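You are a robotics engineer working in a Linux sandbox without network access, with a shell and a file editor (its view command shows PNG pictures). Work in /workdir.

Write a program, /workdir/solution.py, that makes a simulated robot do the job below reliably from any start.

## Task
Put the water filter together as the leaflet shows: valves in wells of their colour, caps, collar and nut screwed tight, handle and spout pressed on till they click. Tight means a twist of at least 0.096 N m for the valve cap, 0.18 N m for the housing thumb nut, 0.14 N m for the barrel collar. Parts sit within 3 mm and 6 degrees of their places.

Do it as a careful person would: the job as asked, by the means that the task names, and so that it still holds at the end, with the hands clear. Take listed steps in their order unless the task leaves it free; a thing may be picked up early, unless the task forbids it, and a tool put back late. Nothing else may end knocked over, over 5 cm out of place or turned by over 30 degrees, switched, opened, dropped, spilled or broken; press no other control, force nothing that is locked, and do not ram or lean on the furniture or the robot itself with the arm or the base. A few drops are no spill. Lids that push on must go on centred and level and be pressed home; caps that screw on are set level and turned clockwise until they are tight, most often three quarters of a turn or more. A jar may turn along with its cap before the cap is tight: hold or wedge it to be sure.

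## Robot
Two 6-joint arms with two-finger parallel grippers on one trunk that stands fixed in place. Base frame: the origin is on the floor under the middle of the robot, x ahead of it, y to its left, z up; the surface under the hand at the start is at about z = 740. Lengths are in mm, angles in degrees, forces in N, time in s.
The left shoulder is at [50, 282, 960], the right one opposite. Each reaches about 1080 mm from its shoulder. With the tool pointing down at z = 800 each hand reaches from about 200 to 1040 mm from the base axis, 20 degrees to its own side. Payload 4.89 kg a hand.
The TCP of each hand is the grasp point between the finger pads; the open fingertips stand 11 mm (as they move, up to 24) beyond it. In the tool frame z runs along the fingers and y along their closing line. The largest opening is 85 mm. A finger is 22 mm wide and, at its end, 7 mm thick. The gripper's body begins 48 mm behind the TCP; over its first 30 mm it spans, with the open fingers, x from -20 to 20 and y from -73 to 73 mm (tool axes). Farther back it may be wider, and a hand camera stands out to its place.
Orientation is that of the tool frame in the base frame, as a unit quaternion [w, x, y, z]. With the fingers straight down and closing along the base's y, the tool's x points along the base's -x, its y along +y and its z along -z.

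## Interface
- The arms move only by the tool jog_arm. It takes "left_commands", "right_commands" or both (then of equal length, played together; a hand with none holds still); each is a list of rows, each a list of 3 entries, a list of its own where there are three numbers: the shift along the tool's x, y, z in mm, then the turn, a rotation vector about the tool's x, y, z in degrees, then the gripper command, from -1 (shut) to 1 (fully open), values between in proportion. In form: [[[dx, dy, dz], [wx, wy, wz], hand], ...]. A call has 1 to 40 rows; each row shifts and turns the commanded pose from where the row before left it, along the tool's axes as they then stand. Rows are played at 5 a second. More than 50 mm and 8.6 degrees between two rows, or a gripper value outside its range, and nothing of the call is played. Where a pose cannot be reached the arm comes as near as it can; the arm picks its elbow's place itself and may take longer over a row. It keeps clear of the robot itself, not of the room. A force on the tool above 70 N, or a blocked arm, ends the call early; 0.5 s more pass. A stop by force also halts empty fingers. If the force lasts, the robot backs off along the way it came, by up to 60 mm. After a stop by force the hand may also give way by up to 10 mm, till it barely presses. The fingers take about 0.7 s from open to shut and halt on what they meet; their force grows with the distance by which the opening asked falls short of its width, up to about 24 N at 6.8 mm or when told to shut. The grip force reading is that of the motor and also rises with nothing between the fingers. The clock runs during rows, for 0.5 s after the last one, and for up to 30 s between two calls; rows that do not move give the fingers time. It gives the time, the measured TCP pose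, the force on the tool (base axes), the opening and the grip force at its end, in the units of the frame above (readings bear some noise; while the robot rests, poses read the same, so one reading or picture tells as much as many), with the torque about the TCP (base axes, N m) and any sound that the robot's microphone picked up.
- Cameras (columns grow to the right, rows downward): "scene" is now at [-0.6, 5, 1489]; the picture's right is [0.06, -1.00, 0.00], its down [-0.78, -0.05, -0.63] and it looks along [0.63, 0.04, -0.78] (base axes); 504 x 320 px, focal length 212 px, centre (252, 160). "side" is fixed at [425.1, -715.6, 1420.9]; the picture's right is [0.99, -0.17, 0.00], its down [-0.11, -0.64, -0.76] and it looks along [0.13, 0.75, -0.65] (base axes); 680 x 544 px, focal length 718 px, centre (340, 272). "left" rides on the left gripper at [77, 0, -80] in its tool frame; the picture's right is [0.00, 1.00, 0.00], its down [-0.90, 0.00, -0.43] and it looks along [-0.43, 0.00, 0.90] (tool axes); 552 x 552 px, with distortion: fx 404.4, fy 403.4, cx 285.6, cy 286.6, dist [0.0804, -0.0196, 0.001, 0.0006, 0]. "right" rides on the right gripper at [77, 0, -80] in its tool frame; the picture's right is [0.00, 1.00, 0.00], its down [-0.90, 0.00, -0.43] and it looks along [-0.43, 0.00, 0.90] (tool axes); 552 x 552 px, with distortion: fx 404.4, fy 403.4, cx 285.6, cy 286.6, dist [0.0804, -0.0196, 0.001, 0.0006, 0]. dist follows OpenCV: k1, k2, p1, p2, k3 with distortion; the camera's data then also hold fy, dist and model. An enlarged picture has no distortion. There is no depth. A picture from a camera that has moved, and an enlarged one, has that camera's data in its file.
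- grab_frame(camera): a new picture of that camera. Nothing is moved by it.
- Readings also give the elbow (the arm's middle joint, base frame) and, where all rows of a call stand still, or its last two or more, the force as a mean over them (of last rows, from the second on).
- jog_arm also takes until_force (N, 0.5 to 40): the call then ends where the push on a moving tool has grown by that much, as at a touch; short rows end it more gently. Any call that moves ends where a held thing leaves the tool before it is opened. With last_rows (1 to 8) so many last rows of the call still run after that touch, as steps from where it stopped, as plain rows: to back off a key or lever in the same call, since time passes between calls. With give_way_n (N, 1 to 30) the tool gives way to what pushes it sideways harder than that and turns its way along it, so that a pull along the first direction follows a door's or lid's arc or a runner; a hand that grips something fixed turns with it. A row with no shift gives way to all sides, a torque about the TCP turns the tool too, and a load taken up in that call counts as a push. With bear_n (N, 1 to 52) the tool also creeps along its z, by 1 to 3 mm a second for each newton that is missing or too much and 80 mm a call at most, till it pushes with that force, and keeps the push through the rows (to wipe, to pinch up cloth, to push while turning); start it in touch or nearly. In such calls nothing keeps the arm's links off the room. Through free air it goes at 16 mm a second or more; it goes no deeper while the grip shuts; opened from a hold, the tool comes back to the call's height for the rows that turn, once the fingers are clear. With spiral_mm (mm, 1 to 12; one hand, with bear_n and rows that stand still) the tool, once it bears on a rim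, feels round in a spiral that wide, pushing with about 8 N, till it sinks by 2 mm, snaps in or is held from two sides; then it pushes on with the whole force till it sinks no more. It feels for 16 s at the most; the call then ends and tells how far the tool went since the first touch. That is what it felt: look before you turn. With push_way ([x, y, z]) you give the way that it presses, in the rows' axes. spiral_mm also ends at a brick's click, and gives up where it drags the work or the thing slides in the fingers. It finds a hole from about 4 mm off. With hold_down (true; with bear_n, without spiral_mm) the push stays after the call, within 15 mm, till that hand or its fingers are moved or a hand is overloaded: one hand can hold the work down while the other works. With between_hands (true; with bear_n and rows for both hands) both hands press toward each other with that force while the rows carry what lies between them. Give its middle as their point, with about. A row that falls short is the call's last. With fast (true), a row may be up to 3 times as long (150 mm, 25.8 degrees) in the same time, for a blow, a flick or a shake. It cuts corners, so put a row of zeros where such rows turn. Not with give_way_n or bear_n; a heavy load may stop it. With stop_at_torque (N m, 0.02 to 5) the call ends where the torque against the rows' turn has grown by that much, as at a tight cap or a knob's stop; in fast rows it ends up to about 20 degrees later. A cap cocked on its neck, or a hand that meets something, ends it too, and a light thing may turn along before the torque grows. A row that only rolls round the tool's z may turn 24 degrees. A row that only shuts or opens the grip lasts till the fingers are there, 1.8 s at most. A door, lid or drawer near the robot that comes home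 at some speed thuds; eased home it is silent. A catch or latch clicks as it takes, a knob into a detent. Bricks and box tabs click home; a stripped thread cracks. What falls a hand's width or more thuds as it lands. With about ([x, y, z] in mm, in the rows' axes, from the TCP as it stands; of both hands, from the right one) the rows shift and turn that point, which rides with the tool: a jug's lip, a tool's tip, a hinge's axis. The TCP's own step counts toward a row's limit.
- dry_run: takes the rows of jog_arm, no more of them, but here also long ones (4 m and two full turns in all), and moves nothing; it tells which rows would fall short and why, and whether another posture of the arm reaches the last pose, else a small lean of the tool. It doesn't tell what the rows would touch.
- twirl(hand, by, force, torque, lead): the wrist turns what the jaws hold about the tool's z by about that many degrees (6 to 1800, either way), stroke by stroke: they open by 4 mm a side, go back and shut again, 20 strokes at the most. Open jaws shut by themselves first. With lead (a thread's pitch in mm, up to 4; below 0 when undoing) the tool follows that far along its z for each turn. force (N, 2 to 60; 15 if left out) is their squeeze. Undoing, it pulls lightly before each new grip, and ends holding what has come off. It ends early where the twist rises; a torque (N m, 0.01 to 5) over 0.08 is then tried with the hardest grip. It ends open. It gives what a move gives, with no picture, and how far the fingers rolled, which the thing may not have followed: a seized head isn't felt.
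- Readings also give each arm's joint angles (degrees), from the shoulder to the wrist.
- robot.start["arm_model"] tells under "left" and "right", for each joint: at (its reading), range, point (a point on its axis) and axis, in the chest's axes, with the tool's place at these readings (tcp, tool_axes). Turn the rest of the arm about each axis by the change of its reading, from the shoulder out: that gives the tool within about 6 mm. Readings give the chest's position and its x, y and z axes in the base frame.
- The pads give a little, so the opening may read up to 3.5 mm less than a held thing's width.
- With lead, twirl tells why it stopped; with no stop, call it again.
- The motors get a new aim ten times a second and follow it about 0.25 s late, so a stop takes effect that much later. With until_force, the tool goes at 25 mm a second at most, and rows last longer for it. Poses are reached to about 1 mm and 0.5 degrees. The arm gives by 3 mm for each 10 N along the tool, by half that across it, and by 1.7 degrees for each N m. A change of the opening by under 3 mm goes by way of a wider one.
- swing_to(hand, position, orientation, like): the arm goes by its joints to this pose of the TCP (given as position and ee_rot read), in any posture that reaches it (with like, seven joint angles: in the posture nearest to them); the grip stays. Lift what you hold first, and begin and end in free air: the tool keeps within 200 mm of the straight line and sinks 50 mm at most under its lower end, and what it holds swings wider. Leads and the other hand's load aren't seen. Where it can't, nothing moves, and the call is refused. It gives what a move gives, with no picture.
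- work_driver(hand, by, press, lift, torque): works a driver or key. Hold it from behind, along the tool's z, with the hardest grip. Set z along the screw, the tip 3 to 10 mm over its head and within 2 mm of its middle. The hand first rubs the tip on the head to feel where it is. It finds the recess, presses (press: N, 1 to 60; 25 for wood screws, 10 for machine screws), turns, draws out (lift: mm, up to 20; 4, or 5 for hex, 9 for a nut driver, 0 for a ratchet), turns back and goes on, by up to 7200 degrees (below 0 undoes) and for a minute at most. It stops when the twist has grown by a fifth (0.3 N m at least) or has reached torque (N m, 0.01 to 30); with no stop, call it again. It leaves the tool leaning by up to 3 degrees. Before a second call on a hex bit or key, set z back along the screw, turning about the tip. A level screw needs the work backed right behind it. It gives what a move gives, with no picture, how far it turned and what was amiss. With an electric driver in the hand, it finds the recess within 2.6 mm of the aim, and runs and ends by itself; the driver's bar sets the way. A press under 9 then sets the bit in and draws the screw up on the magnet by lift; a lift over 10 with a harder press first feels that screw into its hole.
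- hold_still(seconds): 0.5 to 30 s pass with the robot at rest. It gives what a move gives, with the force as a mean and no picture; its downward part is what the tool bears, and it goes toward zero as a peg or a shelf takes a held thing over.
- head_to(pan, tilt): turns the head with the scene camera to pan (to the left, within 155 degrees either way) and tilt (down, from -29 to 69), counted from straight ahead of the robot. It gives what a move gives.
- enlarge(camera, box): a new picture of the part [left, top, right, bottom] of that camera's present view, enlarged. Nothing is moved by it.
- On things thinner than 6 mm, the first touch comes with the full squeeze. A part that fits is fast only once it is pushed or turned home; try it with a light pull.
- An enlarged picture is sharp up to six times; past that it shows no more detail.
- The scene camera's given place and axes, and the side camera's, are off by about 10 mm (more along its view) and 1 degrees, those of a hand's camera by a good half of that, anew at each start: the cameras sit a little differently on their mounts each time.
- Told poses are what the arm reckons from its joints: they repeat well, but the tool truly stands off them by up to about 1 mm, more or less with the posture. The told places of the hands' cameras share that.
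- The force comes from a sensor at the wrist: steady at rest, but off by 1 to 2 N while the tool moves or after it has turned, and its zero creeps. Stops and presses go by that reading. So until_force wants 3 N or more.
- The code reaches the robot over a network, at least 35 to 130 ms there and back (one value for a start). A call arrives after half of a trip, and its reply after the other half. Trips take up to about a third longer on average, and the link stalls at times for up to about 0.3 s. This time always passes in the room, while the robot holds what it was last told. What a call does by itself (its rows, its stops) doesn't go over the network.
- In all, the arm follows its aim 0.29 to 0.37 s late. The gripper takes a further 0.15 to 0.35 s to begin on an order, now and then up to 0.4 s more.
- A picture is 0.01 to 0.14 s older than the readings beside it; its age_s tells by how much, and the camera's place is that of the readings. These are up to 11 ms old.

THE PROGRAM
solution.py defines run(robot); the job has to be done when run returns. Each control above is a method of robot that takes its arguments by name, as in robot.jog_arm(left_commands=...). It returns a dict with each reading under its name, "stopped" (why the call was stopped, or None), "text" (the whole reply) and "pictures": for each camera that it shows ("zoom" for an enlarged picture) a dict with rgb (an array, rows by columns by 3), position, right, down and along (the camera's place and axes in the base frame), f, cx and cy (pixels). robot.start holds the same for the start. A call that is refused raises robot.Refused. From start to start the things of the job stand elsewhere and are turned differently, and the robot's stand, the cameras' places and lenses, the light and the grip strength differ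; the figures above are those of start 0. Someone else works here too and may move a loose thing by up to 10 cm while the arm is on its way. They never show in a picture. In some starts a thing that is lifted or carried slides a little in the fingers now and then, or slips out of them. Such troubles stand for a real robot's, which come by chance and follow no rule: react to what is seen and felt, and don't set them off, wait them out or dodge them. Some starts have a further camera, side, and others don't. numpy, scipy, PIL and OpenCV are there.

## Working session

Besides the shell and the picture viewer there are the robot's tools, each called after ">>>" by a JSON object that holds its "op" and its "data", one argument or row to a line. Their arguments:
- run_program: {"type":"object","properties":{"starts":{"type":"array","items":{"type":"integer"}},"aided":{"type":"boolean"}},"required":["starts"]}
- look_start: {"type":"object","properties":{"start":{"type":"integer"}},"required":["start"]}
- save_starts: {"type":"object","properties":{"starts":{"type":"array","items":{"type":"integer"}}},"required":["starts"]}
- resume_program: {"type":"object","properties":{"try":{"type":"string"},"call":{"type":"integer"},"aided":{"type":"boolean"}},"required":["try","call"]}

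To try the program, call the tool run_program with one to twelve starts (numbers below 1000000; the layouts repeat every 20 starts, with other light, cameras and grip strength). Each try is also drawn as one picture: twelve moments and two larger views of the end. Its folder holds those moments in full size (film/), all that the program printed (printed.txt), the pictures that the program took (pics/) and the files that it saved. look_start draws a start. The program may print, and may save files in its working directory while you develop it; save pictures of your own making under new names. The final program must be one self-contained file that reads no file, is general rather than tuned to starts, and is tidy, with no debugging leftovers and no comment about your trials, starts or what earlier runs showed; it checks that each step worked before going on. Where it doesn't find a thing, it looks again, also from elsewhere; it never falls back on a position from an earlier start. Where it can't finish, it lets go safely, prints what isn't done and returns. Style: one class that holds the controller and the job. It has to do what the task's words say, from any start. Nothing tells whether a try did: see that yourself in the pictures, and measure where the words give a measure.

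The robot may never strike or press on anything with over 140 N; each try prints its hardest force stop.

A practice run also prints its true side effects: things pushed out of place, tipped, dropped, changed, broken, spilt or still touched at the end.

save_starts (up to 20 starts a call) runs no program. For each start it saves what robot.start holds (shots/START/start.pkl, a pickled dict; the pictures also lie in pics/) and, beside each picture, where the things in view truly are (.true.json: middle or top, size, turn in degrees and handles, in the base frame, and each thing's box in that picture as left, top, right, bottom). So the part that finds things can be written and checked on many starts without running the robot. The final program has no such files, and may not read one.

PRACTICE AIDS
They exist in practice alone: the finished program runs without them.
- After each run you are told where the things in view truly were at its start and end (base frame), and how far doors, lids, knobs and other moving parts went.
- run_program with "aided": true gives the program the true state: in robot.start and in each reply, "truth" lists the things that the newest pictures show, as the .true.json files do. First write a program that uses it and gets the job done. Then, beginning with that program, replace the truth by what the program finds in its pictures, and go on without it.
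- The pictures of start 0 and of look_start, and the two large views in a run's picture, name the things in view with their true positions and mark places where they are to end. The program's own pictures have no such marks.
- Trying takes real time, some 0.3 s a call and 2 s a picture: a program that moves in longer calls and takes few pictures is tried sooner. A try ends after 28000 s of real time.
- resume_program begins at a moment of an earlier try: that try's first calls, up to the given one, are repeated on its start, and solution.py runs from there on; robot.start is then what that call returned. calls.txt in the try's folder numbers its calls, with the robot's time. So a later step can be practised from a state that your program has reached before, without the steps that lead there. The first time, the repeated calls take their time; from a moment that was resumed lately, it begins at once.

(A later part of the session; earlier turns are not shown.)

```bash
cd /workdir && cat src/c_edges.py src/c_hand.py
```

```text
# ---------------------------------------------------------------- fitting shapes to pictures


def make_view(picture):
    """A picture freed of distortion, with the place that its camera is told to have."""
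    rgb = np.asarray(picture["rgb"], np.float32)
    free = np.ones(rgb.shape[:2], np.uint8)
    f, cx, cy = picture["f"], picture["cx"] - 0.5, picture["cy"] - 0.5
    if picture.get("dist") is not None:
        lens = np.array([[f, 0, cx], [0, picture.get("fy", f), cy], [0, 0, 1]])
        ideal = np.array([[f, 0, cx], [0, f, cy], [0, 0, 1]])
        maps = cv2.initUndistortRectifyMap(lens, np.array(picture["dist"], float), None, ideal,
                                           rgb.shape[1::-1], cv2.CV_32FC1)
        rgb = cv2.remap(rgb, *maps, cv2.INTER_CUBIC, borderMode=cv2.BORDER_REPLICATE).clip(0, 255)
        free = cv2.remap(free, *maps, cv2.INTER_NEAREST)
    axes = Rotation.from_matrix(np.c_[picture["right"], picture["down"], picture["along"]]).as_matrix()
    told = frame(picture["position"], axes)
    return Bag(rgb=rgb, f=f, centre=np.array([cx, cy]), told=told, pose=told, free=free)


def project(view, points):
    """Pixels of points given in the camera's frame."""
    return view.centre + view.f * points[..., :2] / np.maximum(points[..., 2:], 1.0)


def scale(view, place):
    """Pixels to a millimetre at a place."""
    return view.f / np.linalg.norm(place - view.pose[:3, 3])


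def lookup(image, pixels, smooth=True):
    """Values of an image at pixels of any array shape; zero outside of it."""
    flat = pixels.reshape(-1, 2).astype(np.float32)
    grid = np.resize(flat, (len(flat) // 1024 + 1, 1024, 2))
    found = cv2.remap(image, grid, None, cv2.INTER_LINEAR if smooth else cv2.INTER_NEAREST)
    return found.reshape((-1,) + image.shape[2:])[:len(flat)].reshape(pixels.shape[:-1] + image.shape[2:])


def unhidden(shape, points, eye):
    """Which points are not behind a turned body of the shape, seen from the eye."""
    cones = [(x, *a, *b) for x, profile in shape.lathes + shape.hiders for a, b in zip(profile, profile[1:])]
    x, r0, z0, r1, z1 = np.array(cones, float).T
    z1 = np.where(z1 == z0, z0 + 1e-3, z1)
    ray = unit(eye - points)
    px, py, pz = points[:, :1] - x, points[:, 1:2], points[:, 2:]
    dx, dy, dz = ray[:, :1], ray[:, 1:2], ray[:, 2:]
    slope = (r1 - r0) / (z1 - z0)
    radius = r0 + slope * (pz - z0)
    a = dx ** 2 + dy ** 2 - (slope * dz) ** 2 + 1e-12
    b = px * dx + py * dy - radius * slope * dz
    square = b ** 2 - a * (px ** 2 + py ** 2 - radius ** 2)
    hit = np.zeros(square.shape, bool)
    for sign in (-1, 1):
        way = (-b + sign * np.sqrt(np.maximum(square, 0))) / a
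        share = (pz + way * dz - z0) / (z1 - z0)
        hit |= (square > 0) & (way > 0.3) & (share >= 0) & (share <= 1)
    return ~hit.any(1)


def outline(shape, eye, spacing):
    """Points and directions of the edges that a shape shows to an eye, in the shape's frame."""
    points, ways = [], []
    for x, profile in shape.lathes:
        for r, z in set(profile):
            if r > 0:
                angle = np.linspace(0, 2 * np.pi, max(12, int(6.3 * r / spacing)), endpoint=False)
                points.append(np.c_[x + r * np.cos(angle), r * np.sin(angle), z + 0 * angle])
                ways.append(np.c_[-np.sin(angle), np.cos(angle), 0 * angle])
        far, bearing = np.hypot(eye[0] - x, eye[1]), np.arctan2(eye[1], eye[0] - x)
        for (r0, z0), (r1, z1) in zip(profile, profile[1:]):
            level = r0 + (r1 - r0) * (eye[2] - z0) / max(z1 - z0, 1e-6)
            if z1 - z0 > 2 and abs(level) < far:
                for angle in bearing + np.arccos(level / far) * np.array([-1, 1]):
                    low, high = (np.array([x + r * np.cos(angle), r * np.sin(angle), z])
                                 for r, z in ((r0, z0), (r1, z1)))
                    count = max(1, int((z1 - z0) * far / np.hypot(far, eye[2] - z0) / spacing))
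                    points.append(low + np.outer((np.arange(count) + 0.5) / count, high - low))
                    ways.append(np.tile(unit(high - low), (count, 1)))
    for radius, path in shape.tubes:
        middle, way = (path[1:] + path[:-1]) / 2, unit(np.diff(path, axis=0))
        side = radius * unit(np.cross(way, eye - middle))
        points += [middle + side, middle - side]
        ways += [way, way]
    points, ways = np.vstack(points), np.vstack(ways)
    seen = unhidden(shape, points, eye)
    return points[seen], ways[seen]


def edges_in(view, shape, pose):
    """Visible edge points of a shape at a pose in the camera's frame, their pixels and normals."""
    eye = inverse(pose)[:3, 3]
    points, ways = outline(shape, eye, max(0.7, 1.5 * np.linalg.norm(eye) / view.f))
    pixels = project(view, carry(pose, points))
    along = unit(project(view, carry(pose, points + 0.1 * ways)) - pixels)
    inside = ((pixels > 5) & (pixels < np.array(view.free.shape[::-1]) - 6)).all(1)
    keep = inside & (lookup(view.free, pixels, False) > 0)
    return Bag(points=points[keep], pixels=pixels[keep], normals=along[keep][:, ::-1] * [1, -1],
               share=keep.mean() if len(keep) else 0.0)


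def contrast(before, after):
    """Strength of the step between two colours, weighted up in the dark."""
    return np.linalg.norm(after - before, axis=-1) / np.sqrt((after + before).mean(-1) / 2 + 12)


def crossings(view, edges, reach):
    """Offsets along each normal of the four strongest steps in colour (far off where there is none)."""
    offsets = np.arange(-reach - 1.5, reach + 1.6, 0.5)
    line = edges.pixels[:, None] + offsets[:, None] * edges.normals[:, None]
    beside = edges.normals[:, None, ::-1] * [1, -1]
    colour = sum(lookup(view.rgb, line + k * beside) for k in (-1.2, 0, 1.2)) / 3
    power = contrast(colour[:, :-4], colour[:, 4:])
    left, middle, right = power[:, :-2], power[:, 1:-1], power[:, 2:]
    around = cv2.dilate(middle, np.ones((1, 11), np.uint8))
    peak = (middle >= left) & (middle > right) & (middle > 1.0) & (middle > 0.3 * around)
    place = offsets[3:-3] + 0.25 * (left - right) / np.minimum(left - 2 * middle + right, -1e-6)
    best = np.argsort(-middle * peak, axis=1)[:, :4]
    return (np.take_along_axis(np.where(peak, place, 99.0), best, 1),
            np.take_along_axis(np.minimum(middle / 3.0, 1.0), best, 1))


def fit(sights, start, leeway, reaches=(4, 2.5), mean=None):
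    """Parameters that lay the shapes' edges on the pictures' edges.

    Each sight is (view, shape, function from the parameters to the shape's pose in the camera's
    frame). Leeway is how far each parameter may be expected to lie from its mean.
    """
    x, leeway = np.array(start, float), np.array(leeway, float)
    mean = x.copy() if mean is None else np.array(mean, float)
    result = Bag(x=x, match=0.0, share=0.0, count=0)
    for reach in reaches:
        slopes, places, powers, shares = [], [], [], []
        for view, shape, pose_of in sights:
            edges = edges_in(view, shape, pose_of(x))
            shares.append(edges.share)
            if len(edges.points) < 8:
                continue
            moved = [project(view, carry(pose_of(x + 0.01 * e), edges.points)) for e in np.eye(len(x))]
            slopes.append(np.stack([((m - edges.pixels) * edges.normals).sum(1) / 0.01 for m in moved], 1))
            place, power = crossings(view, edges, reach)
            places.append(place)
            powers.append(power)
        if not slopes:
            return result
        slope, place, power = np.vstack(slopes), np.vstack(places), np.vstack(powers)
        change, rows = np.zeros(len(x)), np.arange(len(slope))
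        for width in np.geomspace(reach / 2, 0.5, 8):
            miss = place - (slope @ change)[:, None]
            weights = power / (1 + (miss / width) ** 2) ** 2
            pick = weights.argmax(1)
            weight = 2.0 * weights[rows, pick]
            normal = slope.T @ (slope * weight[:, None]) + np.diag(leeway ** -2)
            change = np.linalg.solve(normal, slope.T @ (weight * place[rows, pick]) + (mean - x) / leeway ** 2)
        x = x + change
        result = Bag(x=x, match=float((np.abs(miss).min(1) < 0.9).mean()), share=float(np.mean(shares)),
                     count=len(miss))
    return result


def refine(views, shape, pose, leeway, reach=3.0):
    """The pose near a given one that fits the views best.

    Leeway gives the shifts and the turns about the base axes that may be expected, reach how far
    (mm) the edges may lie off.
    """
    pivot = carry(pose, shape.middle)

    def moved(x):
        return frame(pivot + x[:3], spin(x[3:])) @ frame(-pivot) @ pose

    widest = max(4.0, reach * max(scale(view, pivot) for view in views))
    result = fit([(view, shape, lambda x, eye=inverse(view.pose): eye @ moved(x)) for view in views], np.zeros(6),
                 np.maximum(leeway, 1e-3), np.geomspace(widest, 2.5, 2 + int(np.log2(widest / 3))))
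    result.pose = moved(result.x)
    return result


def support(view, shape, pose, shifts, blur):
    """How well a picture's edges bear out a shape at each of some shifts."""
    eye = inverse(view.pose)
    edges = edges_in(view, shape, eye @ frame(shifts.mean(0)) @ pose)
    if len(edges.points) < 12:
        return np.zeros(len(shifts))
    some = slice(None, None, len(edges.points) // 150 + 1)
    pixels = project(view, carry(eye @ pose, edges.points[some]) + (shifts @ eye[:3, :3].T)[:, None])
    side = max(1.3, blur * scale(view, pose[:3, 3])) * edges.normals[some]
    power = contrast(lookup(view.rgb, pixels - side), lookup(view.rgb, pixels + side))
    return (power ** 2 / (power ** 2 + 5.0)).mean(1)


def slide(views, shape, pose, shifts, blur=1.3):
    """That shift of a shape which the views bear out best."""
    scores = sum(support(view, shape, pose, shifts, blur) for view in views)
    return Bag(match=scores.max(), pose=frame(shifts[scores.argmax()]) @ pose)


def ranked(fits):
    """Fits with the best first."""
    return sorted(fits, key=lambda found: -found.match)


def best_of(fits):
    return max(fits, key=lambda found: found.match, default=Bag(match=0.0))


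def cover(view, pose, *hulls):
    """Mask of the pixels covered by convex bodies, each given by its points in a frame."""
    mask = np.zeros_like(view.free)
    for points in hulls:
        pixels = project(view, carry(inverse(view.pose) @ pose, points)).clip(-9999, 9999)
        cv2.fillConvexPoly(mask, cv2.convexHull(pixels.round().astype(np.int32)), 1)
    return mask


def silhouette(view, shape, pose, flats=True):
    """Mask of the pixels that the turned bodies of a shape cover, with or without their flat rings."""
    return cover(view, pose, *(np.vstack([circle(r, 32) + (x, 0, z) for r, z in (a, b)])
                               for x, profile in shape.lathes for a, b in zip(profile, profile[1:])
                               if flats or a[1] != b[1]))


# ---------------------------------------------------------------- the hands

ARMS = {"left": (60.0, 420.0), "right": (60.0, -420.0)}
SHOULDER = 960.0
WRIST = 242.0
DOWN = np.diag([-1.0, 1.0, -1.0])


def tool(position, yaw, pitch=0.0):
    """A pose with the fingers down; at no yaw the hand's camera is on the robot's side."""
    return frame(position, spin((0, 0, yaw)) @ spin((0, pitch, 0)) @ DOWN)


def tips(width):
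    """How far the fingertips stand beyond the TCP at an opening."""
    return np.sqrt(57.15 ** 2 - (width / 2 - 5.5) ** 2) - 32.95


def finger(width):
    """Level slices (x from, x to, y from, y to, z) of the finger on the tool's +y side."""
    pad, tip = width / 2, tips(width)
    return [(-11, 11, pad, pad + 8, tip), (-11, 11, pad, pad + 14, tip - 18), (-14, 14, pad, pad + 23, tip - 33),
            (-19, 19, max(pad - 8, 0), pad + 32, tip - 44), (-20, 20, 0, max(pad + 33, 56), tip - 62)]


@cache
def hand_points(width):
    """Points on the undersides of the gripper and of its camera, in the tool frame."""
    slices = finger(width) + [(-20, 20, 0, 73, -55), (-38, 38, 0, 45, -78), (60, 105, 0, 25, -73),
                              (-55, 60, 0, 30, -85), (-55, 55, 0, 45, -130), (-60, 60, 0, 60, -180)]
    half = np.vstack([lattice(np.linspace(x0, x1, int((x1 - x0) / 6) + 2),
                              np.linspace(y0, y1, int((y1 - y0) / 6) + 2), [z]) for x0, x1, y0, y1, z in slices])
    return np.vstack([half, half * (1, -1, 1)])


def finger_hulls(width):
    """Convex bodies that make up both fingers, in the tool frame."""
    corners = [lattice((x0 - 1.5, x1 + 1.5), (y0 - 0.5, y1 + 1.5), [z + 1.5]) for x0, x1, y0, y1, z in finger(width)]
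    return [np.vstack(pair) * (1, side, 1) for side in (1, -1) for pair in zip(corners, corners[1:])]


def easy_yaw(hand, place):
    """The yaw at which the wrist's last joint is in the middle of its range."""
    x, y = ARMS[hand]
    lean = np.arcsin(min(1.0, 134 / gap(place, ARMS[hand])))
    return np.degrees(np.arctan2(place[1] - y, place[0] - x) + np.sign(y) * lean)


def bearing_of(hand, pose):
    """A tool pose as position, lean and yaw, the yaw counted within the range of the wrist."""
    along = pose[:3, 2]
    lean = unit(np.cross((0, 0, -1), along)) * np.degrees(np.arccos(np.clip(-along[2], -1, 1)))
    easy = easy_yaw(hand, pose[:3, 3] - WRIST * along)
    return np.r_[pose[:3, 3], lean, easy + wrap(heading(spin(-lean) @ pose[:3, :3] @ DOWN) - easy)]


def wrist_joints(hand, pose):
    """Places of the wrist's three joints, from the hand inward."""
    last = pose[:3, 3] - WRIST * pose[:3, 2]
    across = spin((0, 0, easy_yaw(hand, last)))[:, 1]
    middle = last - 100 * unit(np.cross(pose[:3, 2], across))
    return np.array([last, middle, middle + 130 * np.sign(ARMS[hand][1]) * across])


def wrist_turn(hand, pose):
    """How far the wrist's last joint is from the middle of its range, counted anticlockwise from above."""
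    last, middle, _ = wrist_joints(hand, pose)
    x, y, _ = (middle - last) @ pose[:3, :3]
    return np.degrees(np.arctan2(y, x))


def wrist_points(hand, pose):
    return np.vstack(wrist_joints(hand, pose)[:, None] + lattice(spread(50, 25), spread(50, 25), [-65]))


def arm_points(hand, pose, width):
    """Points on the undersides of the hand and of the wrist at a pose."""
    return np.vstack([carry(pose, hand_points(round(width))), wrist_points(hand, pose)])


def reaches(hand, pose):
    """Whether an arm can take a pose: neither folded nor stretched too far, clear of the trunk and the other arm."""
    joints, side = wrist_joints(hand, pose), np.sign(ARMS[hand][1])
    return (156 < np.linalg.norm(joints[2] - (*ARMS[hand], SHOULDER)) < 808 and abs(wrist_turn(hand, pose)) < 169
            and min(*side * joints[:, 1], side * pose[1, 3]) > -280 and gap(pose[:3, 3], ARMS[other(hand)]) > 330
            and min(*joints[:, 0], carry(pose, hand_points(85))[:, 0].min()) > 138 and max(side * joints[:, 1]) < 780)


def within_reach(hand, pose):
    """A pose, shifted level by as little as is needed for an arm to take it with some room to spare."""
    spare = [frame(shift) for shift in circle(20, 4)]
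    poses = (frame(shift) @ pose for shift in sorted(lattice(spread(160, 20), spread(160, 20), [0]), key=np.linalg.norm))
    return next((each for each in poses if all(reaches(hand, shift @ each) for shift in spare)), pose)


def between(hand, poses, stride, turn=18.0):
    """Poses along a chain of poses, at most a stride (mm) and a turn (degrees) apart, eased at both ends."""
    marks = np.array([bearing_of(hand, pose) for pose in poses])
    change = np.diff(marks, axis=0)
    lengths = np.maximum(np.linalg.norm(change[:, :3], axis=1) / stride, np.linalg.norm(change[:, 3:], axis=1) / turn)
    along = np.r_[0, np.cumsum(lengths + 1e-6)]
    shares = np.cumsum([0, 0.5] + [1] * int(along[-1]) + [0.5])
    stops = np.array([np.interp(shares / shares[-1] * along[-1], along, column) for column in marks.T]).T
    return [frame(stop[:3], spin(stop[3:6]) @ spin((0, 0, stop[6])) @ DOWN) for stop in stops]


def rolling(angle, advance, pace):
    """Rows that roll the tool about its z, by at most pace degrees each, while it advances."""
    count = int(abs(angle) / pace) + 1
    return [((0, 0, advance / count), (0, 0, angle / count))] * count


def other(hand):
    return "left" if hand == "right" else "right"


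def top_grasps(kind, pose):
    """The grasps from above in which a standing part is fitted."""
    on_stand = abs(pose[2, 3] - TABLE - kind.foot) < 2
    for pitch in (0, 5, -5):
        height = (kind.hold if on_stand else max(kind.hold, 1.2)) + 0.2 * abs(pitch)
        for yaw in heading(pose) + 180 + np.array([0, 12, -12]) if kind.shape.tubes else range(0, 360, 10):
            yield tool(carry(pose, (0, 0, height)), yaw, pitch) @ frame((0, 0, -tips(kind.width)))


def way_out(grasp):
    """The direction along the pads that is nearest to straight up."""
    return unit((0, 0, 1) - grasp[2, 1] * grasp[:3, 1])


def squared(held):
    """A part's pose in the hand once the pads have turned it to lie flat on them."""
    axis = held[:3, 2]
    goal = unit(axis * ((0, 1, 0) if abs(axis[1]) > 0.7 else (1, 0, 1)))
    return frame((0, 0, 12), spin(np.degrees(np.cross(axis, goal)))) @ frame((0, 0, -12)) @ held


def resting_pitch(kind, held):
    """The pitch of the hand at which a held part is as near to upright as it can be set down."""
    x, y, z = held[:3, 2]
    pitches = wrap(np.array([0, kind.lies[0][0], -kind.lies[0][0], 180]) - np.degrees(np.arctan2(-x, -z)))
    return next((pitch for pitch in pitches if -44 < pitch < 55 and abs(y) < 0.7), 0.0)


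def spans(kind):
    """Ways to span a part, across or end to end: axes whose y is the closing line, width, and points to cover."""
    profile = kind.shape.lathes[0][1]
    stems = [[(radius, z) for z in path[path[:, 0] == 0, 2][[0, -1]]] for radius, path in kind.shape.tubes]
    for (r0, z0), (r1, z1) in [*zip(profile, profile[1:]), *stems]:
        for turn in range(0, 360, 15) if z1 - z0 > 4 and abs(r1 - r0) < 0.4 else []:
            yield spin((0, 0, turn)), r0 + r1, lattice([0], [0], np.arange(z0, z1))
    length = max(z for r, z in profile if r > 0.55 * kind.radius)
    rim = max(r for r, z in profile if z < profile[0][1] + 1) - 1
    for turn in (90, -90) if length < 72 and not stems else []:
        yield spin((turn, 0, 0)), length, circle(rim, int(5 * rim)) + (0, 0, length / 2)


def pinches(kind, pose, axes, width, patch):
    """Places of the TCP, and their costs, at which the pads of a hand with given axes cover a patch of a part."""
    held = frame(axes=axes.T @ pose[:3, :3])
    patch, body = carry(held, patch), carry(held, skin(kind.shape))
    low, high = patch.min(0), patch.max(0)
    ends = lattice(np.linspace(low[0] - 7, high[0] + 7, 15), [low[1]], np.linspace(low[2] + 2, high[2] + 12, 50))
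    x, _, z = np.moveaxis(patch - ends[:, None], 2, 0)
    inside = np.minimum(11 - np.abs(x), -z)
    costs = 6 * np.maximum(1 - (inside > 1).sum(1) / min(len(patch), 16), 0) + np.maximum(6 - inside.max(1), 0)
    x, y, z = np.moveaxis(body - ends[:, None], 2, 0)
    beside = np.abs(y) - width / 2
    in_fingers = (np.abs(x) < 13) & (beside > 1.2) & (beside < 19 - 0.6 * z) & (z < 1.5)
    in_palm = z < -38 - 1.2 * np.clip(np.abs(x) - 22, 0, 35)

    def over_floor(turn):
        corner = np.abs(turn[2, :2]) @ (11, width / 2 + 8)
        return carry(turn, ends)[:, 2] - corner - extent(kind, turn @ held)[0] - 1.5

    drop = np.maximum(-over_floor(tool((0, 0, 0), 0, resting_pitch(kind, held))), 0)
    costs += 0.5 * drop * kind.height / kind.radius
    costs[(in_fingers | in_palm).any(1) | (inside.max(1) < 2) | (over_floor(frame(axes=axes)) < 0)] = np.inf
    columns = costs.reshape(15, 50)
    chosen = np.unique(50 * np.arange(15) + [columns.argmin(1), np.isfinite(columns).argmax(1)])
    chosen = chosen[np.isfinite(costs[chosen])]
    return pose[:3, 3] + (ends[chosen] - (0, 0, tips(width))) @ axes.T, costs[chosen]


def any_grasps(kind, pose):
    """All sorts of grasps of a part: the pose that it is taken to have, the hand's axes, width, places and costs."""
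    for each in [pose] + [end_for_end(kind, pose)] * (kind.even and tilt_of(pose) > 45):
        level = spin((0, 0, aim_of(each))) @ spin((0, tilt_of(each), 0))
        for turn, width, patch in spans(kind):
            for angle in range(0, 360, 10):
                axes = level @ turn @ spin((0, angle, 0)) @ DOWN
                if tilt_of(axes) > 124 and abs(axes[2, 1]) < 0.6:
                    places, costs = pinches(kind, each, axes, width, patch)
                    if len(places):
                        yield each, axes, width, places, costs
```

```bash
cd /workdir && cat src/d_find.py
```

```text
# ---------------------------------------------------------------- finding things

LOOSE = (3, 3, 3, 4, 4, 4)


def tints(view):
    """Log ratios of red to green and of green to blue, and log brightness."""
    logs = np.log(cv2.GaussianBlur(view.rgb, (0, 0), 0.9) + 8)
    return np.dstack([logs[..., 0] - logs[..., 1], logs[..., 1] - logs[..., 2], logs.max(2)])


def wood_tint(view):
    """The commonest brownish tint of a picture."""
    values = tints(view)[::3, ::3].reshape(-1, 3)
    values = values[values[:, 2] >= np.percentile(values[:, 2], 50)]
    counts, reds, greens = np.histogram2d(values[:, 0], values[:, 1], 24, [(0.03, 0.27), (0.18, 0.46)])
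    i, j = np.unravel_index(cv2.blur(counts, (3, 3)).argmax(), counts.shape)
    off = np.abs(values[:, :2] - (reds[i], greens[j])).max(1)
    return np.median(values[off <= off.min() + 0.04], axis=0)


def colours(view, wood):
    """Masks of the colours that the job's things have, judged against the table's wood."""
    red, green, light = np.moveaxis(tints(view) - wood, 2, 0)
    masks = {
        "wood": (np.abs(red - 0.01) < 0.06) & (np.abs(green - 0.01) < 0.08) & (light > -0.9),
        "red": (red > 0.45) & (green < 0.22),
        "orange": (red > 0.36) & (green > 0.28),
        "yellow": (red < 0.33) & (green > 0.35),
        "teal": (red < -0.5) & (green > -0.42),
        "blue": (red < -0.25) & (green < -0.5),
        "black": (np.abs(red + 0.1) < 0.12) & (green < -0.1) & (light < -0.6),
        "pale": (np.abs(red + 0.1) < 0.08) & (green < -0.09) & (light > -0.45),
    }
    return {name: mask.astype(np.uint8) & view.free for name, mask in masks.items()}


CELL = 3.0
CORNER = np.array([60.0, -810.0])
CELLS = (380, 540)
GROUND = lattice(*(CORNER[i] + CELL * np.arange(CELLS[i]) for i in (0, 1)), [TABLE]).reshape(*CELLS, 3)


def cells(points):
    """Where places lie on a chart of the table, as its pixels."""
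    return ((np.asarray(points)[..., :2] - CORNER) / CELL)[..., ::-1]


def stamp(chart, place, radius, value):
    cv2.circle(chart, cells(place).round().astype(int).tolist(), round(radius / CELL), float(value), -1)


def disc(radius):
    return cv2.getStructuringElement(cv2.MORPH_ELLIPSE, (2 * int(radius / CELL) + 1,) * 2)


def charted(view, mask, height=0.0):
    """A mask on the chart of the table, raised to a height, as it lies in a view."""
    plane = inverse(view.pose) @ frame(GROUND[0, 0] + (0, 0, height), CELL * np.eye(3)[:, [1, 0, 2]])
    lens = np.array([[view.f, 0, view.centre[0]], [0, view.f, view.centre[1]], [0, 0, 1]])
    return cv2.warpPerspective(np.uint8(mask), lens @ plane[:3, [0, 1, 3]], view.free.shape[::-1])


def chart_table(views):
    """What covers the table, its stretch in front of the leaflet, the leaflet's heights and the table's far edge."""
    bare = sum(lookup(view.colours["wood"], project(view, carry(inverse(view.pose), GROUND)), False) for view in views)
    covered = cv2.medianBlur(np.uint8(bare == 0), 5)
    table = 1 - cv2.morphologyEx(cv2.medianBlur(covered, 13), cv2.MORPH_OPEN, np.ones((41, 41), np.uint8))
    near, far = (median_filter(mask.argmax(0), 81) for mask in (table, (table == 0) & (table.cumsum(0) > 20)))
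    rows = np.arange(CELLS[0])[:, None]
    return Bag(covered=covered, usable=np.uint8((rows >= near) & (rows < far)), edge=GROUND[far.max(), 0, 0],
               leaflet=np.float32(np.clip(2 * CELL * (rows - far + 1), 0, 270) * (far > 0)))


def guess_base(chart):
    """The two poses of the base, end for end, that fit the likeliest oblong on the chart."""
    covered, best = chart.covered.astype(np.float32), (-np.inf, None)
    around = lattice(spread(170, CELL), spread(170, CELL), [0])
    for yaw in range(0, 180, 2):
        x, y, _ = np.abs(around @ spin((0, 0, yaw))).T
        inside = (x < 146) & (y < 39)
        border = (x < 161) & (y < 54) & ~inside
        pattern = (inside / inside.sum() - border / border.sum()).reshape(len(spread(170, CELL)), -1)
        _, score, _, (column, row) = cv2.minMaxLoc(cv2.filter2D(covered, -1, pattern))
        if score > best[0]:
            best = score, [upright(*GROUND[row, column], yaw + turn) for turn in (0, 180)]
    return best[1]


def stands(kind, foot):
    """The poses in which a part stands upright at a height over the table."""
    return [upright(0, 0, TABLE + foot, yaw) for yaw in range(0, 360, 10 if kind.shape.tubes else 360)]


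def falls(kind):
    """The poses in which a part may come to rest on the table."""
    tilted = [frame(axes=spin((0, 0, yaw)) @ spin((0, tilt, 0)) @ spin((0, 0, roll)))
              for tilt, roll in kind.lies for yaw in range(0, 360, 8)]
    return stands(kind, 0) + [on_table(kind, pose) for pose in (frame(axes=DOWN), *tilted)]


def seeing(views, kind, pose):
    """The views that have a part's middle in sight."""
    middle = carry(pose, [kind.shape.middle])
    return [view for view in views if lookup(view.free, project(view, carry(inverse(view.pose), middle)), False)[0]]


def refine_part(views, kind, pose, leeway, reach=3.0):
    """Refines a part's pose; one with a tube is tried at several turns, as the gleams on a tube mislead."""
    turns = sorted(spread(15, 2.5), key=abs) if kind.shape.tubes else [0]
    return best_of(refine(views, kind.shape, pose @ upright(0, 0, 0, turn), leeway, reach) for turn in turns)


def judge(views, kind, pose, leeway=LOOSE, reach=5.0, body=None):
    """A part's fit near a pose; its match allows for each view's small error and needs the part's colour."""
    views, body = seeing(views, kind, pose) or views, body or kind.shape
    found = refine(views, body, pose, leeway, reach)
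    masks = [silhouette(view, kind.shape, found.pose) & view.free for view in views]
    tinted = sum((view.colours[kind.colour] & mask).sum() for view, mask in zip(views, masks)) / max(1, np.sum(masks))
    weight = min(1.0, tinted / (0.15 if kind.colour == "pale" else 0.4), found.share / 0.5)
    if weight * found.match > 0.15:
        singles = [refine([view], body, found.pose, (1, 1, 0, 0, 0, 0), 1) for view in views]
        found.match = np.average([each.match if np.linalg.norm(each.x) < 1.5 else found.match for each in singles],
                                 weights=[each.count + 1 for each in singles])
    found.match *= weight
    return found


def patches(view, kind, chart, base):
    """Masks of where a part may show: by its colour over the table, and by being unlike the deck over that."""
    deck, tint = cover(view, base, PLATE[1::2] * (0.99, 0.95, 1)) & view.free, tints(view)
    odd = np.abs(tint - np.median(tint[deck > 0], axis=0)) @ (2, 2, 1) > 0.45 if deck.any() else deck
    coloured = view.colours[kind.colour]
    return coloured & charted(view, chart.usable) & (1 - cover(view, base, PLATE, INLET)), coloured & deck & odd


def guesses(view, mask, kind, poses):
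    """Those of some poses that fit best, shifted onto each patch of a mask."""
    eye, turn, span = view.pose[:3, 3], view.pose[:3, :3], spread(kind.radius + kind.height / 2, 1.5)
    shifts = lattice(span, span, [0])
    _, _, stats, middles = cv2.connectedComponentsWithStats(cv2.medianBlur(mask, 3))
    for area, middle in zip(stats[1:, 4], middles[1:]):
        ray = unit(turn @ np.r_[(middle - view.centre) / view.f, 1])
        tried = []
        for rest in poses:
            centre = carry(rest, kind.shape.middle)
            place = eye + ray * (centre[2] - eye[2]) / ray[2]
            if 0.35 * kind.radius ** 2 < area / scale(view, place) ** 2 * (ray @ turn[:, 2]) ** 3 < 9000:
                axis = np.outer(spread(kind.shape.middle[2], 5), rest[:3, 2])
                miss = np.linalg.norm(np.cross(shifts, ray)[:, None] + np.cross(axis, ray), axis=2).min(1)
                tried.append(slide([view], kind.shape, frame(place - centre) @ rest, shifts[miss < kind.radius + 4]))
        yield from (each.pose for each in ranked(tried)[:1 + len(tried) // 30])


def find_standing(views, kind, chart, base):
    """Fits of a kind of part, standing as it is laid out, to the patches of its colour."""
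    fits = []
    for view in views:
        for pose in guesses(view, view.colours[kind.colour], kind, stands(kind, kind.foot)):
            x, y, _ = np.abs(carry(inverse(base), pose[:3, 3]))
            known = any(np.allclose(pose, other.pose, atol=np.array([0.2, 0.2, 0.2, 2.5])) for other in fits)
            if not known and lookup(chart.usable, cells([pose[:3, 3]]), False)[0] and (x > 146 or y > 40):
                fits.append(judge(views, kind, pose, (3, 3, 0, 0, 0, 5)))
    return fits


def find_strayed(views, kind, chart, base):
    """Fits of a kind of part that stands or lies on the table or on something low, the best first."""
    fits = []
    for view in views:
        for mask in patches(view, kind, chart, base):
            for pose in guesses(view, mask, kind, falls(kind)):
                sight = view.pose[:3, 3] - carry(pose, kind.shape.middle)
                fits += [judge(views, kind, frame(sight * lift / sight[2]) @ pose) for lift in (0, DECK / 2, DECK)]
    return ranked(fits)


def meeting_place(views, kind, chart, base, near):
    """The place near a given one where the views agree best on a lump of a part's colour."""
    places = near + lattice(*[spread(45, 3)] * 3)
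    places = places[places[:, 2] > TABLE]
    votes = sum(lookup(cv2.GaussianBlur(np.float32(sum(patches(view, kind, chart, base))), (0, 0),
                                        0.5 * kind.radius * scale(view, near)),
                       project(view, carry(inverse(view.pose), places))) for view in views)
    return places[votes.argmax()]


def find_propped(views, kind, place):
    """The best fit of a part that leans any way, with its thick end near a place."""
    body, shifts = shape(*kind.shape.lathes), lattice(*[spread(8, 2)] * 3)
    thick = frame((0, 0, -np.mean([z for r, z in body.lathes[0][1] if r > 0.9 * kind.radius])))
    tried = [slide(views, body, frame(place, spin((0, 0, aim)) @ spin((0, tilt, 0))) @ thick, shifts)
             for tilt in range(0, 91 if kind.even else 181, 15)
             for aim in np.linspace(0, 360, 1 + int(25 * np.sin(np.radians(tilt))), endpoint=False)]
    fits = []
    for each in ranked(tried)[:10]:
        pose = refine(views, body, each.pose, LOOSE).pose
        rolled = [slide(views, kind.shape, pose @ roll, np.zeros((1, 3)), 2) for roll in stands(kind, -TABLE)]
        fits.append(judge(views, kind, best_of(rolled).pose))
    return best_of(fits)


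def right_way_round(views, kind, found):
    """A fit or the same end for end, whichever explains more edges; of an even part, the more upright one."""
    fits = [judge(views, kind, pose) for pose in (found.pose, end_for_end(kind, found.pose))]
    return max(fits, key=lambda each: -tilt_of(each.pose) if kind.even else each.count * (each.match - 0.3))


def settled(kind, pose):
    """A measured pose, set plumb and onto the table or the deck where it nearly is so."""
    middle, axis = carry(pose, kind.shape.middle), pose[:3, 2]
    if abs(axis[2]) > np.cos(np.radians(4)):
        pose = frame(middle, spin(np.degrees(np.cross(axis, (0, 0, axis[2]))))) @ frame(-middle) @ pose
    miss = min((TABLE + floor - extent(kind, pose)[0] for floor in (0, DECK)), key=abs)
    return raised(pose, miss * (abs(miss) < 2.5))
```

```bash
cd /workdir && sed -n 1,370p src/e_job.py
```

```text
# ---------------------------------------------------------------- the job

STILL = ((0, 0, 0), (0, 0, 0))
HIGH = TABLE + 215
BEARING = 2.5
DETOUR = 40.0
SURE = 0.55
SHIFTS = (0, 0, 45, -45, 90, 20, -70)


class Mishap(Exception):
    """Something did not go as planned."""


def retreat(pose):
    """The way of a hand that has let go: back along the fingers, and up."""
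    back = pose @ frame((0, 0, -45))
    return back, at_height(back, max(HIGH + 10, back[2, 3]))


def cheapest(plans):
    return min(plans, key=lambda plan: plan.cost, default=Bag(cost=np.inf))


class FilterJob:
    """Drives the robot through the leaflet."""

    def __init__(self, robot):
        self.robot = robot
        self.now = dict(robot.start)
        self.lens = {hand: make_view(robot.start["pictures"][hand]) for hand in ARMS}
        self.mount = {hand: inverse(self.pose(hand)) @ self.lens[hand].told for hand in ARMS}
        self.opening = dict.fromkeys(ARMS, 85.0)
        self.held = dict.fromkeys(ARMS)
        self.wood, self.calibrated = {}, set()
        self.chart = self.base = None
        self.things, self.done, self.sounds, self.tried = [], [], [], []

    # ------------------------------------------------------------ moving

    def call(self, name, **arguments):
        try:
            reply = getattr(self.robot, name)(**arguments)
        except self.robot.Refused as refusal:
            raise Mishap(f"{name} was refused: {refusal}") from refusal
        self.now.update(reply)
        self.sounds += [line for line in reply["text"].splitlines() if line.startswith("heard")]
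        return reply

    def pose(self, hand):
        w, x, y, z = self.now[f"{hand}_ee_rot"]
        return frame(self.now[f"{hand}_position"], Rotation.from_quat([x, y, z, w]).as_matrix())

    def width(self, hand):
        return self.now[f"{hand}_gripper_width"]

    def jog(self, hand, rows, **options):
        """Plays rows of (shift, turn) or (shift, turn, opening) and sees to it that a held part is still there."""
        commands = []
        for shift, turn, *opening in rows:
            self.opening[hand] = min(85.0, *opening or [self.opening[hand]])
            commands.append([[*map(float, shift)], [*map(float, turn)], float(self.opening[hand] / 42.5 - 1)])
        for first in range(0, len(commands), 40):
            reply = self.call("jog_arm", **{f"{hand}_commands": commands[first:first + 40]}, **options)
            held = self.held[hand]
            if held and (self.width(hand) < 0.5 * held.width or "left the tool" in (reply["stopped"] or "")):
                self.held[hand] = None
                raise Mishap(f"the {held.name} slipped out of the fingers")
            if reply["stopped"]:
                break
        return reply

    def move(self, hand, *goals, stride=45.0, **options):
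        way = between(hand, [self.pose(hand), *goals], stride)
        links = [inverse(a) @ b for a, b in zip(way, way[1:])]
        rows = [(link[:3, 3], turn_of(link[:3, :3])) for link in links]
        if max(np.linalg.norm(turn) for _, turn in rows) > 8.5:
            options["fast"] = True
        reply = self.jog(hand, rows + [STILL], **options)
        if reply["stopped"] or np.linalg.norm(self.pose(hand)[:3, 3] - goals[-1][:3, 3]) > 12:
            raise Mishap(f"the {hand} hand did not get to its place ({reply['stopped'] or 'out of reach'})")

    def grip(self, hand, opening):
        self.jog(hand, [(*STILL, opening)])

    def bodies(self, without=None):
        """Shapes and poses of the base with what is on it, and of the loose parts."""
        return [(assembly(self.done), self.base)] + [(KINDS[thing.name].shape, thing.pose)
                                                     for thing in self.things if thing is not without]

    def heights(self, without=None):
        """A chart of heights: stands and unknown things count as low, the base and the parts are drawn in."""
        heights = np.float32(12 * self.chart.covered * self.chart.usable)
        plate = cv2.convexHull(cells(carry(self.base, PLATE)).round().astype(np.int32))
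        cv2.polylines(heights, [plate], True, 0, 6)
        if without and extent(KINDS[without.name], without.pose)[0] < TABLE + 2:
            for point, radius in zip(*rings(KINDS[without.name].shape)):
                stamp(heights, carry(without.pose, point), radius + 6, 0)
        cv2.fillConvexPoly(heights, plate, DECK)
        posts = [(place, 6) for place in carry(self.base, INLET * (0.97, 0, 1))]
        for body, pose in self.bodies(without):
            posts += [(carry(pose, point) + (0, 0, r * np.hypot(*pose[:2, 2])), r) for point, r in zip(*rings(body))]
        for place, radius in sorted(posts, key=lambda post: post[0][2]):
            stamp(heights, place, radius, place[2] - TABLE)
        return TABLE + np.maximum(heights, self.chart.leaflet)

    def travel(self, hand, goal):
        """Goes to a pose over whatever stands in between, around the leaflet if that is lower."""
        self.park(other(hand))
        start, held, width = self.pose(hand), self.held[hand], max(self.width(hand), self.opening[hand])
        load = carry(held.pose, bulk(KINDS[held.name], 5)) if held else np.zeros((0, 3))
        heights = cv2.dilate(self.heights(), disc(12))
        near, far = sorted((start, goal), key=lambda pose: pose[0, 3])
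        ways = []
        for corner in ([], [frame((near[0, 3], *far[1:3, 3]), far[:3, :3])]):
            way = between(hand, [at_height(pose, 0) for pose in (start, *corner, goal)], 12, 6)
            spots = np.array([np.vstack([arm_points(hand, pose, width), carry(pose, load)]) for pose in way])
            floor = (np.maximum(lookup(heights, cells(spots), False) + 20, TABLE + 50) - spots[..., 2]).max(1)
            floor = np.maximum.accumulate(np.maximum(floor, start[2, 3] if held else HIGH))
            floor = np.r_[floor[2:], floor[-1], floor[-1]]
            ways.append((floor[-1] + 40 * len(corner), [at_height(pose, z) for pose, z in zip(way, floor)]))
        self.move(hand, *min(ways, key=lambda way: way[0])[1], goal, stride=25 if held else 45)

    def soar(self, hand, goal):
        """Goes to a pose that is above everything on the table."""
        start = self.pose(hand)
        back = min(0.0, 780 / gap(start[:3, 3], ARMS[hand]) - 1) * (start[:2, 3] - ARMS[hand])
        self.move(hand, at_height(start, max(start[2, 3], HIGH)),
                  tool((*start[:2, 3] + back, goal[2, 3]), bearing_of(hand, start)[6]), goal)

    def park(self, hand):
        place = (400, 1.15 * ARMS[hand][1], TABLE + 350)
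        if np.linalg.norm(self.pose(hand)[:3, 3] - place) > 20:
            self.soar(hand, tool(place, 0))

    def let_go(self, hand):
        """Opens the fingers a little and draws the hand back and up."""
        self.held[hand] = None
        self.grip(hand, self.width(hand) + (14 if self.opening[hand] == 0 else 0))
        self.move(hand, *retreat(self.pose(hand)), stride=25)

    # ------------------------------------------------------------ looking

    def see(self, hand, points=None):
        """A view from a hand's camera, enlarged to some points if these are given."""
        if points is None:
            picture = self.call("grab_frame", camera=hand)["pictures"][hand]
        else:
            pixels = project(self.lens[hand], carry(inverse(self.pose(hand) @ self.mount[hand]), points))
            full = np.array(self.lens[hand].free.shape[::-1]) - 1
            side = int(np.clip(np.ptp(pixels, axis=0).max(), 100, full.min()))
            left, top = np.clip((pixels.min(0) + pixels.max(0) - side) / 2, 0, full - side).astype(int).tolist()
            picture = self.call("enlarge", camera=hand, box=[left, top, left + side, top + side])["pictures"]["zoom"]
        view = make_view(picture)
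        view.hand, view.tool = hand, self.pose(hand)
        view.pose = view.tool @ self.mount[hand]
        view.free &= 1 - cover(view, view.tool, *finger_hulls(self.width(hand)))
        if hand in self.wood:
            view.colours = colours(view, self.wood[hand])
        return view

    def sweep(self, shift):
        """Pictures of the whole table from above."""
        views = []
        for hand in ARMS:
            self.park(other(hand))
            mine = []
            for x, y, pitch in ((700, 370, 14), (700, 90, 14), (450, 90, 25), (450, 370, 25)):
                place = (x - abs(shift), np.sign(ARMS[hand][1]) * (y + shift), TABLE + 350)
                self.soar(hand, tool(place, 0, pitch - abs(shift) / 6))
                mine.append(self.see(hand))
            self.wood[hand] = np.median([wood_tint(view) for view in mine], axis=0)
            for view in mine:
                view.colours = colours(view, self.wood[hand])
            views += mine
        return views

    def surround(self, points):
        """Enlarged views of some points from all sides."""
        place, views = points.mean(0), []
        hand = min(ARMS, key=lambda hand: gap(place, ARMS[hand]))
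        self.opening[hand], margins = 85.0, self.margins()
        for turn in (-135, -45, 45, 135):
            pose = tool((*place[:2], HIGH + 20), easy_yaw(hand, place) + turn) @ frame((50, 0, 0))
            if self.clears(hand, pose, margins) and not self.crowding(pose, 85, margins):
                self.travel(hand, pose)
                views.append(self.see(hand, points))
        return views

    def spot_base(self, view, guess):
        """The base's fit in one view, within a finger's width of a guess."""
        body, span = assembly(self.done), spread(28, 2)
        tried = [slide([view], body, guess @ upright(0, 0, 0, yaw), lattice(span, span, spread(16, 4)), 2)
                 for yaw in spread(4, 2)]
        return refine([view], body, best_of(tried).pose, (5, 5, 5, 0, 0, 3), 6)

    def find_base(self, views):
        body, places = assembly(self.done), guess_base(chart_table(views)) + [self.base] * (self.base is not None)
        best = best_of(self.spot_base(view, guess) for guess in places for view in views
                       if edges_in(view, body, inverse(view.pose) @ guess).share > 0.6)
        if best.match < 0.35:
            raise Mishap("the filter base was not seen")
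        self.base = at_height(best.pose, TABLE)
        if len(self.calibrated) == len(ARMS):
            self.base = refine(views, body, self.base, (3, 3, 0, 0, 0, 2)).pose

    def calibrate(self, hand):
        """Measures how the hand's camera really sits, from pictures of the base taken all round it."""
        self.park(other(hand))
        place = self.base[:2, 3]
        self.soar(hand, within_reach(hand, tool((*place, TABLE + 320), easy_yaw(hand, place), 20)))
        views = [self.see(hand)]
        for yaw, height in ((80, 190), (0, 190), (-80, 190), (-80, 310)):
            self.move(hand, within_reach(hand, tool((*place, TABLE + height), yaw)))
            views.append(self.see(hand))
        self.solve_mount(hand, views)
        self.calibrated.add(hand)

    def solve_mount(self, hand, views):
        body, seen = assembly([]), [self.spot_base(view, self.base).pose for view in views]
        rough = np.linalg.lstsq(np.vstack([np.c_[-view.pose[:3, :3], np.eye(3, 2)] for view in views]),
                                np.hstack([pose[:3, 3] - (0, 0, TABLE) for pose in seen]), rcond=None)[0]

        def sight(view):
            return view, body, lambda x: inverse(view.pose @ frame(x[:3], spin(x[3:6]))) @ upright(*x[6:])

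        found = fit([sight(view) for view in views], [*rough[:3], 0, 0, 0, *rough[3:], TABLE, heading(seen[2])],
                    [5, 5, 5, 1, 1, 1, 6, 6, 0.01, 2], (14, 10, 8, 6, 4, 3, 2.5))
        if found.match < 0.5:
            raise Mishap(f"the {hand} camera could not be measured")
        self.mount[hand] = self.mount[hand] @ frame(found.x[:3], spin(found.x[3:6]))
        self.base = upright(*found.x[6:])

    def missing(self):
        """Names of the parts that are still to be fitted and whose places are not known."""
        names = [one.name for one in STEPS[len(self.done):]]
        for thing in self.things:
            names.remove(thing.name)
        return names

    def take_stock(self, views):
        """Lists the parts as they are laid out."""
        fits = [(name, found) for name in KINDS for found in find_standing(views, KINDS[name], self.chart, self.base)]
        for name, found in sorted(fits, key=lambda pair: -pair[1].match):
            apart = all(gap(found.pose[:3, 3], thing.pose[:3, 3]) > 15 for thing in self.things)
            if found.match > 0.45 and apart and name in self.missing():
                self.things.append(Bag(name=name, pose=found.pose))

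    def keep_unmoved(self, views):
        """Forgets the parts that are no longer seen in their places."""
        fits = [judge(views, KINDS[thing.name], thing.pose, (1, 1, 0, 0, 0, 1), 2) for thing in self.things]
        self.things = [thing for thing, found in zip(self.things, fits)
                       if found.match > 0.42 and np.linalg.norm(found.x[:2]) < 2.5]

    def unexplained(self, view):
        """A view with the leaflet and the known things masked out."""
        leaflet = sum(charted(view, self.chart.leaflet > height, height) for height in range(0, 270, 15))
        solid, whole = (np.uint8(leaflet + sum(silhouette(view, *body, flats) for body in self.bodies()) == 0)
                        for flats in (False, True))
        left = {name: mask & cv2.erode(whole, np.ones((5, 5))) for name, mask in view.colours.items()}
        return Bag(**{**vars(view), "free": view.free & solid, "colours": left})

    def note(self, name, found):
        """Lists a part if its fit is good enough."""
        if found.match > 0.4:
            self.things.append(Bag(name=name, pose=settled(KINDS[name], found.pose)))

    def make_out(self, views, kind, pose):
        """The best fit of a loose part in close views of where it is thought to be."""
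        views = [self.unexplained(view) for view in views]
        if not views:
            return best_of([])
        best = best_of([judge(views, kind, pose), *find_strayed(views, kind, self.chart, self.base)])
        if best.match < SURE + 0.1:
            place = meeting_place(views, kind, self.chart, self.base, carry(pose, kind.shape.middle))
            best = best_of([best, find_propped(views, kind, place)])
        return Bag(match=best.match, pose=right_way_round(views, kind, best).pose)

    def examine(self, name, pose):
        return self.make_out(self.surround(carry(pose, bulk(KINDS[name], margin=25))), KINDS[name], pose)

    def look_on_site(self, one):
        """Lists a step's part if it sits anywhere between the top of its site and its seat, or leans there."""
        kind, fits = one.kind, []
        views = self.surround(np.vstack([carry(self.site(one, level), bulk(kind, margin=15))
                                         for level in (one.seat, one.top)]))
        for level in np.arange(one.seat, one.top + 3, 3) if views else []:
            body = Bag(**{**vars(kind.shape), "hiders": [
                (x - SITES[one.site][0], [(r, z - DECK - level) for r, z in profile])
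                for x, profile in assembly(self.done).lathes]})
            fits.append(judge(views, kind, self.site(one, level), (1.5, 1.5, 2, 3, 3, 3), 3, body))
        if best_of(fits).match < SURE:
            loose = self.make_out(views, kind, self.site(one, (one.seat + one.top) / 2))
            fits += [loose] * int(loose.match > SURE)
        self.note(one.name, best_of(fits))

    def search(self, views, name):
        """Looks for a part that has been moved or has fallen, among what the known things do not explain."""
        kind, places, fits = KINDS[name], [], []
        for found in find_strayed([self.unexplained(view) for view in views], kind, self.chart, self.base):
            middle = carry(found.pose, kind.shape.middle)
            if found.match < 0.2 or len(fits) == 3 or best_of(fits).match > SURE:
                break
            if all(gap(middle, place) > 30 for place in places):
                places.append(middle)
                fits.append(self.examine(name, found.pose))
        self.note(name, best_of(fits))

    def survey(self, one, shift):
        """Finds the base and all parts that are still loose; a part in a hand is put down on the way."""
        views = self.sweep(shift)
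        self.find_base(views)
        for hand in ("right", "left"):
            if hand not in self.calibrated:
                self.calibrate(hand)
        for view in views:
            view.pose = view.tool @ self.mount[view.hand]
        first, self.chart = self.chart is None, chart_table(views)
        if first:
            self.take_stock(views)
        else:
            self.keep_unmoved(views)
        for hand in ARMS:
            if self.held[hand]:
                self.set_aside(hand)
        if one.name in self.missing():
            self.look_on_site(one)
        for name in self.missing():
            self.search(views, name)

    def check_scene(self, view):
        """Makes sure that nothing in view has been moved."""
        for body, pose in self.bodies():
            mask = silhouette(view, body, pose)
            if mask.any() and view.colours["wood"][mask > 0].mean() > 0.85:
                found = refine([view], body, pose, (1, 1, 0, 0, 0, 0))
                if found.share > 0.95 and found.match < 0.2:
                    raise Mishap("something is no longer where it was")

    def site(self, one, height):
        """The pose of a step's part with its bottom at a height over the deck."""
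        return self.base @ frame((SITES[one.site][0], 0, DECK + height))

    def on_site(self, one, pose):
        return gap(pose[:3, 3], self.site(one, 0)[:3, 3]) < 8 and tilt_of(pose) < 12

    # ------------------------------------------------------------ fetching

    def margins(self, without=None):
        """The chart of heights as it is, and grown by a little, by more and by much."""
        heights = self.heights(without)
        return [cv2.dilate(heights, disc(side)) + top for side, top in ((0, 0), (3, 1), (9, 3), (21, 6))]

    def crowding(self, pose, opening, margins, shifts=(0, 0, 0)):
        """How much of the hand would be in things, or close to them, at a pose or at some shifts of it."""
        spots = carry(pose, hand_points(round(opening))) + np.asarray(shifts)[..., None, :]
        return sum(weight * np.clip(lookup(chart, cells(spots), False) - spots[..., 2], 0, 5).sum(-1)
                   for chart, weight in zip(margins, (2, 0.5, 0.1, 0.01)))

    def clears(self, hand, pose, margins):
        """Whether an arm can come down to a pose with its wrist clear of all things and of a wall behind the table."""
        wrist = wrist_points(hand, pose)
        return (all(reaches(hand, each) for each in (pose, at_height(pose, HIGH), retreat(pose)[1]))
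                and (lookup(margins[-1], cells(wrist), False) + 8 < wrist[:, 2]).all()
                and max(*wrist[:, 0] + 30, carry(pose, hand_points(85))[:, 0].max() + 15) < self.chart.edge)

    def plan(self, one, thing, pose, grasp, width, slack, cost, margins):
        """A grasp as a plan for each hand that can take it; one like a grasp already tried costs more."""
        site = self.site(one, 230)[:3, 3]
        cost += sum(60 for tried in self.tried if gap(tried[:3, 3], grasp[:3, 3]) < 30
```

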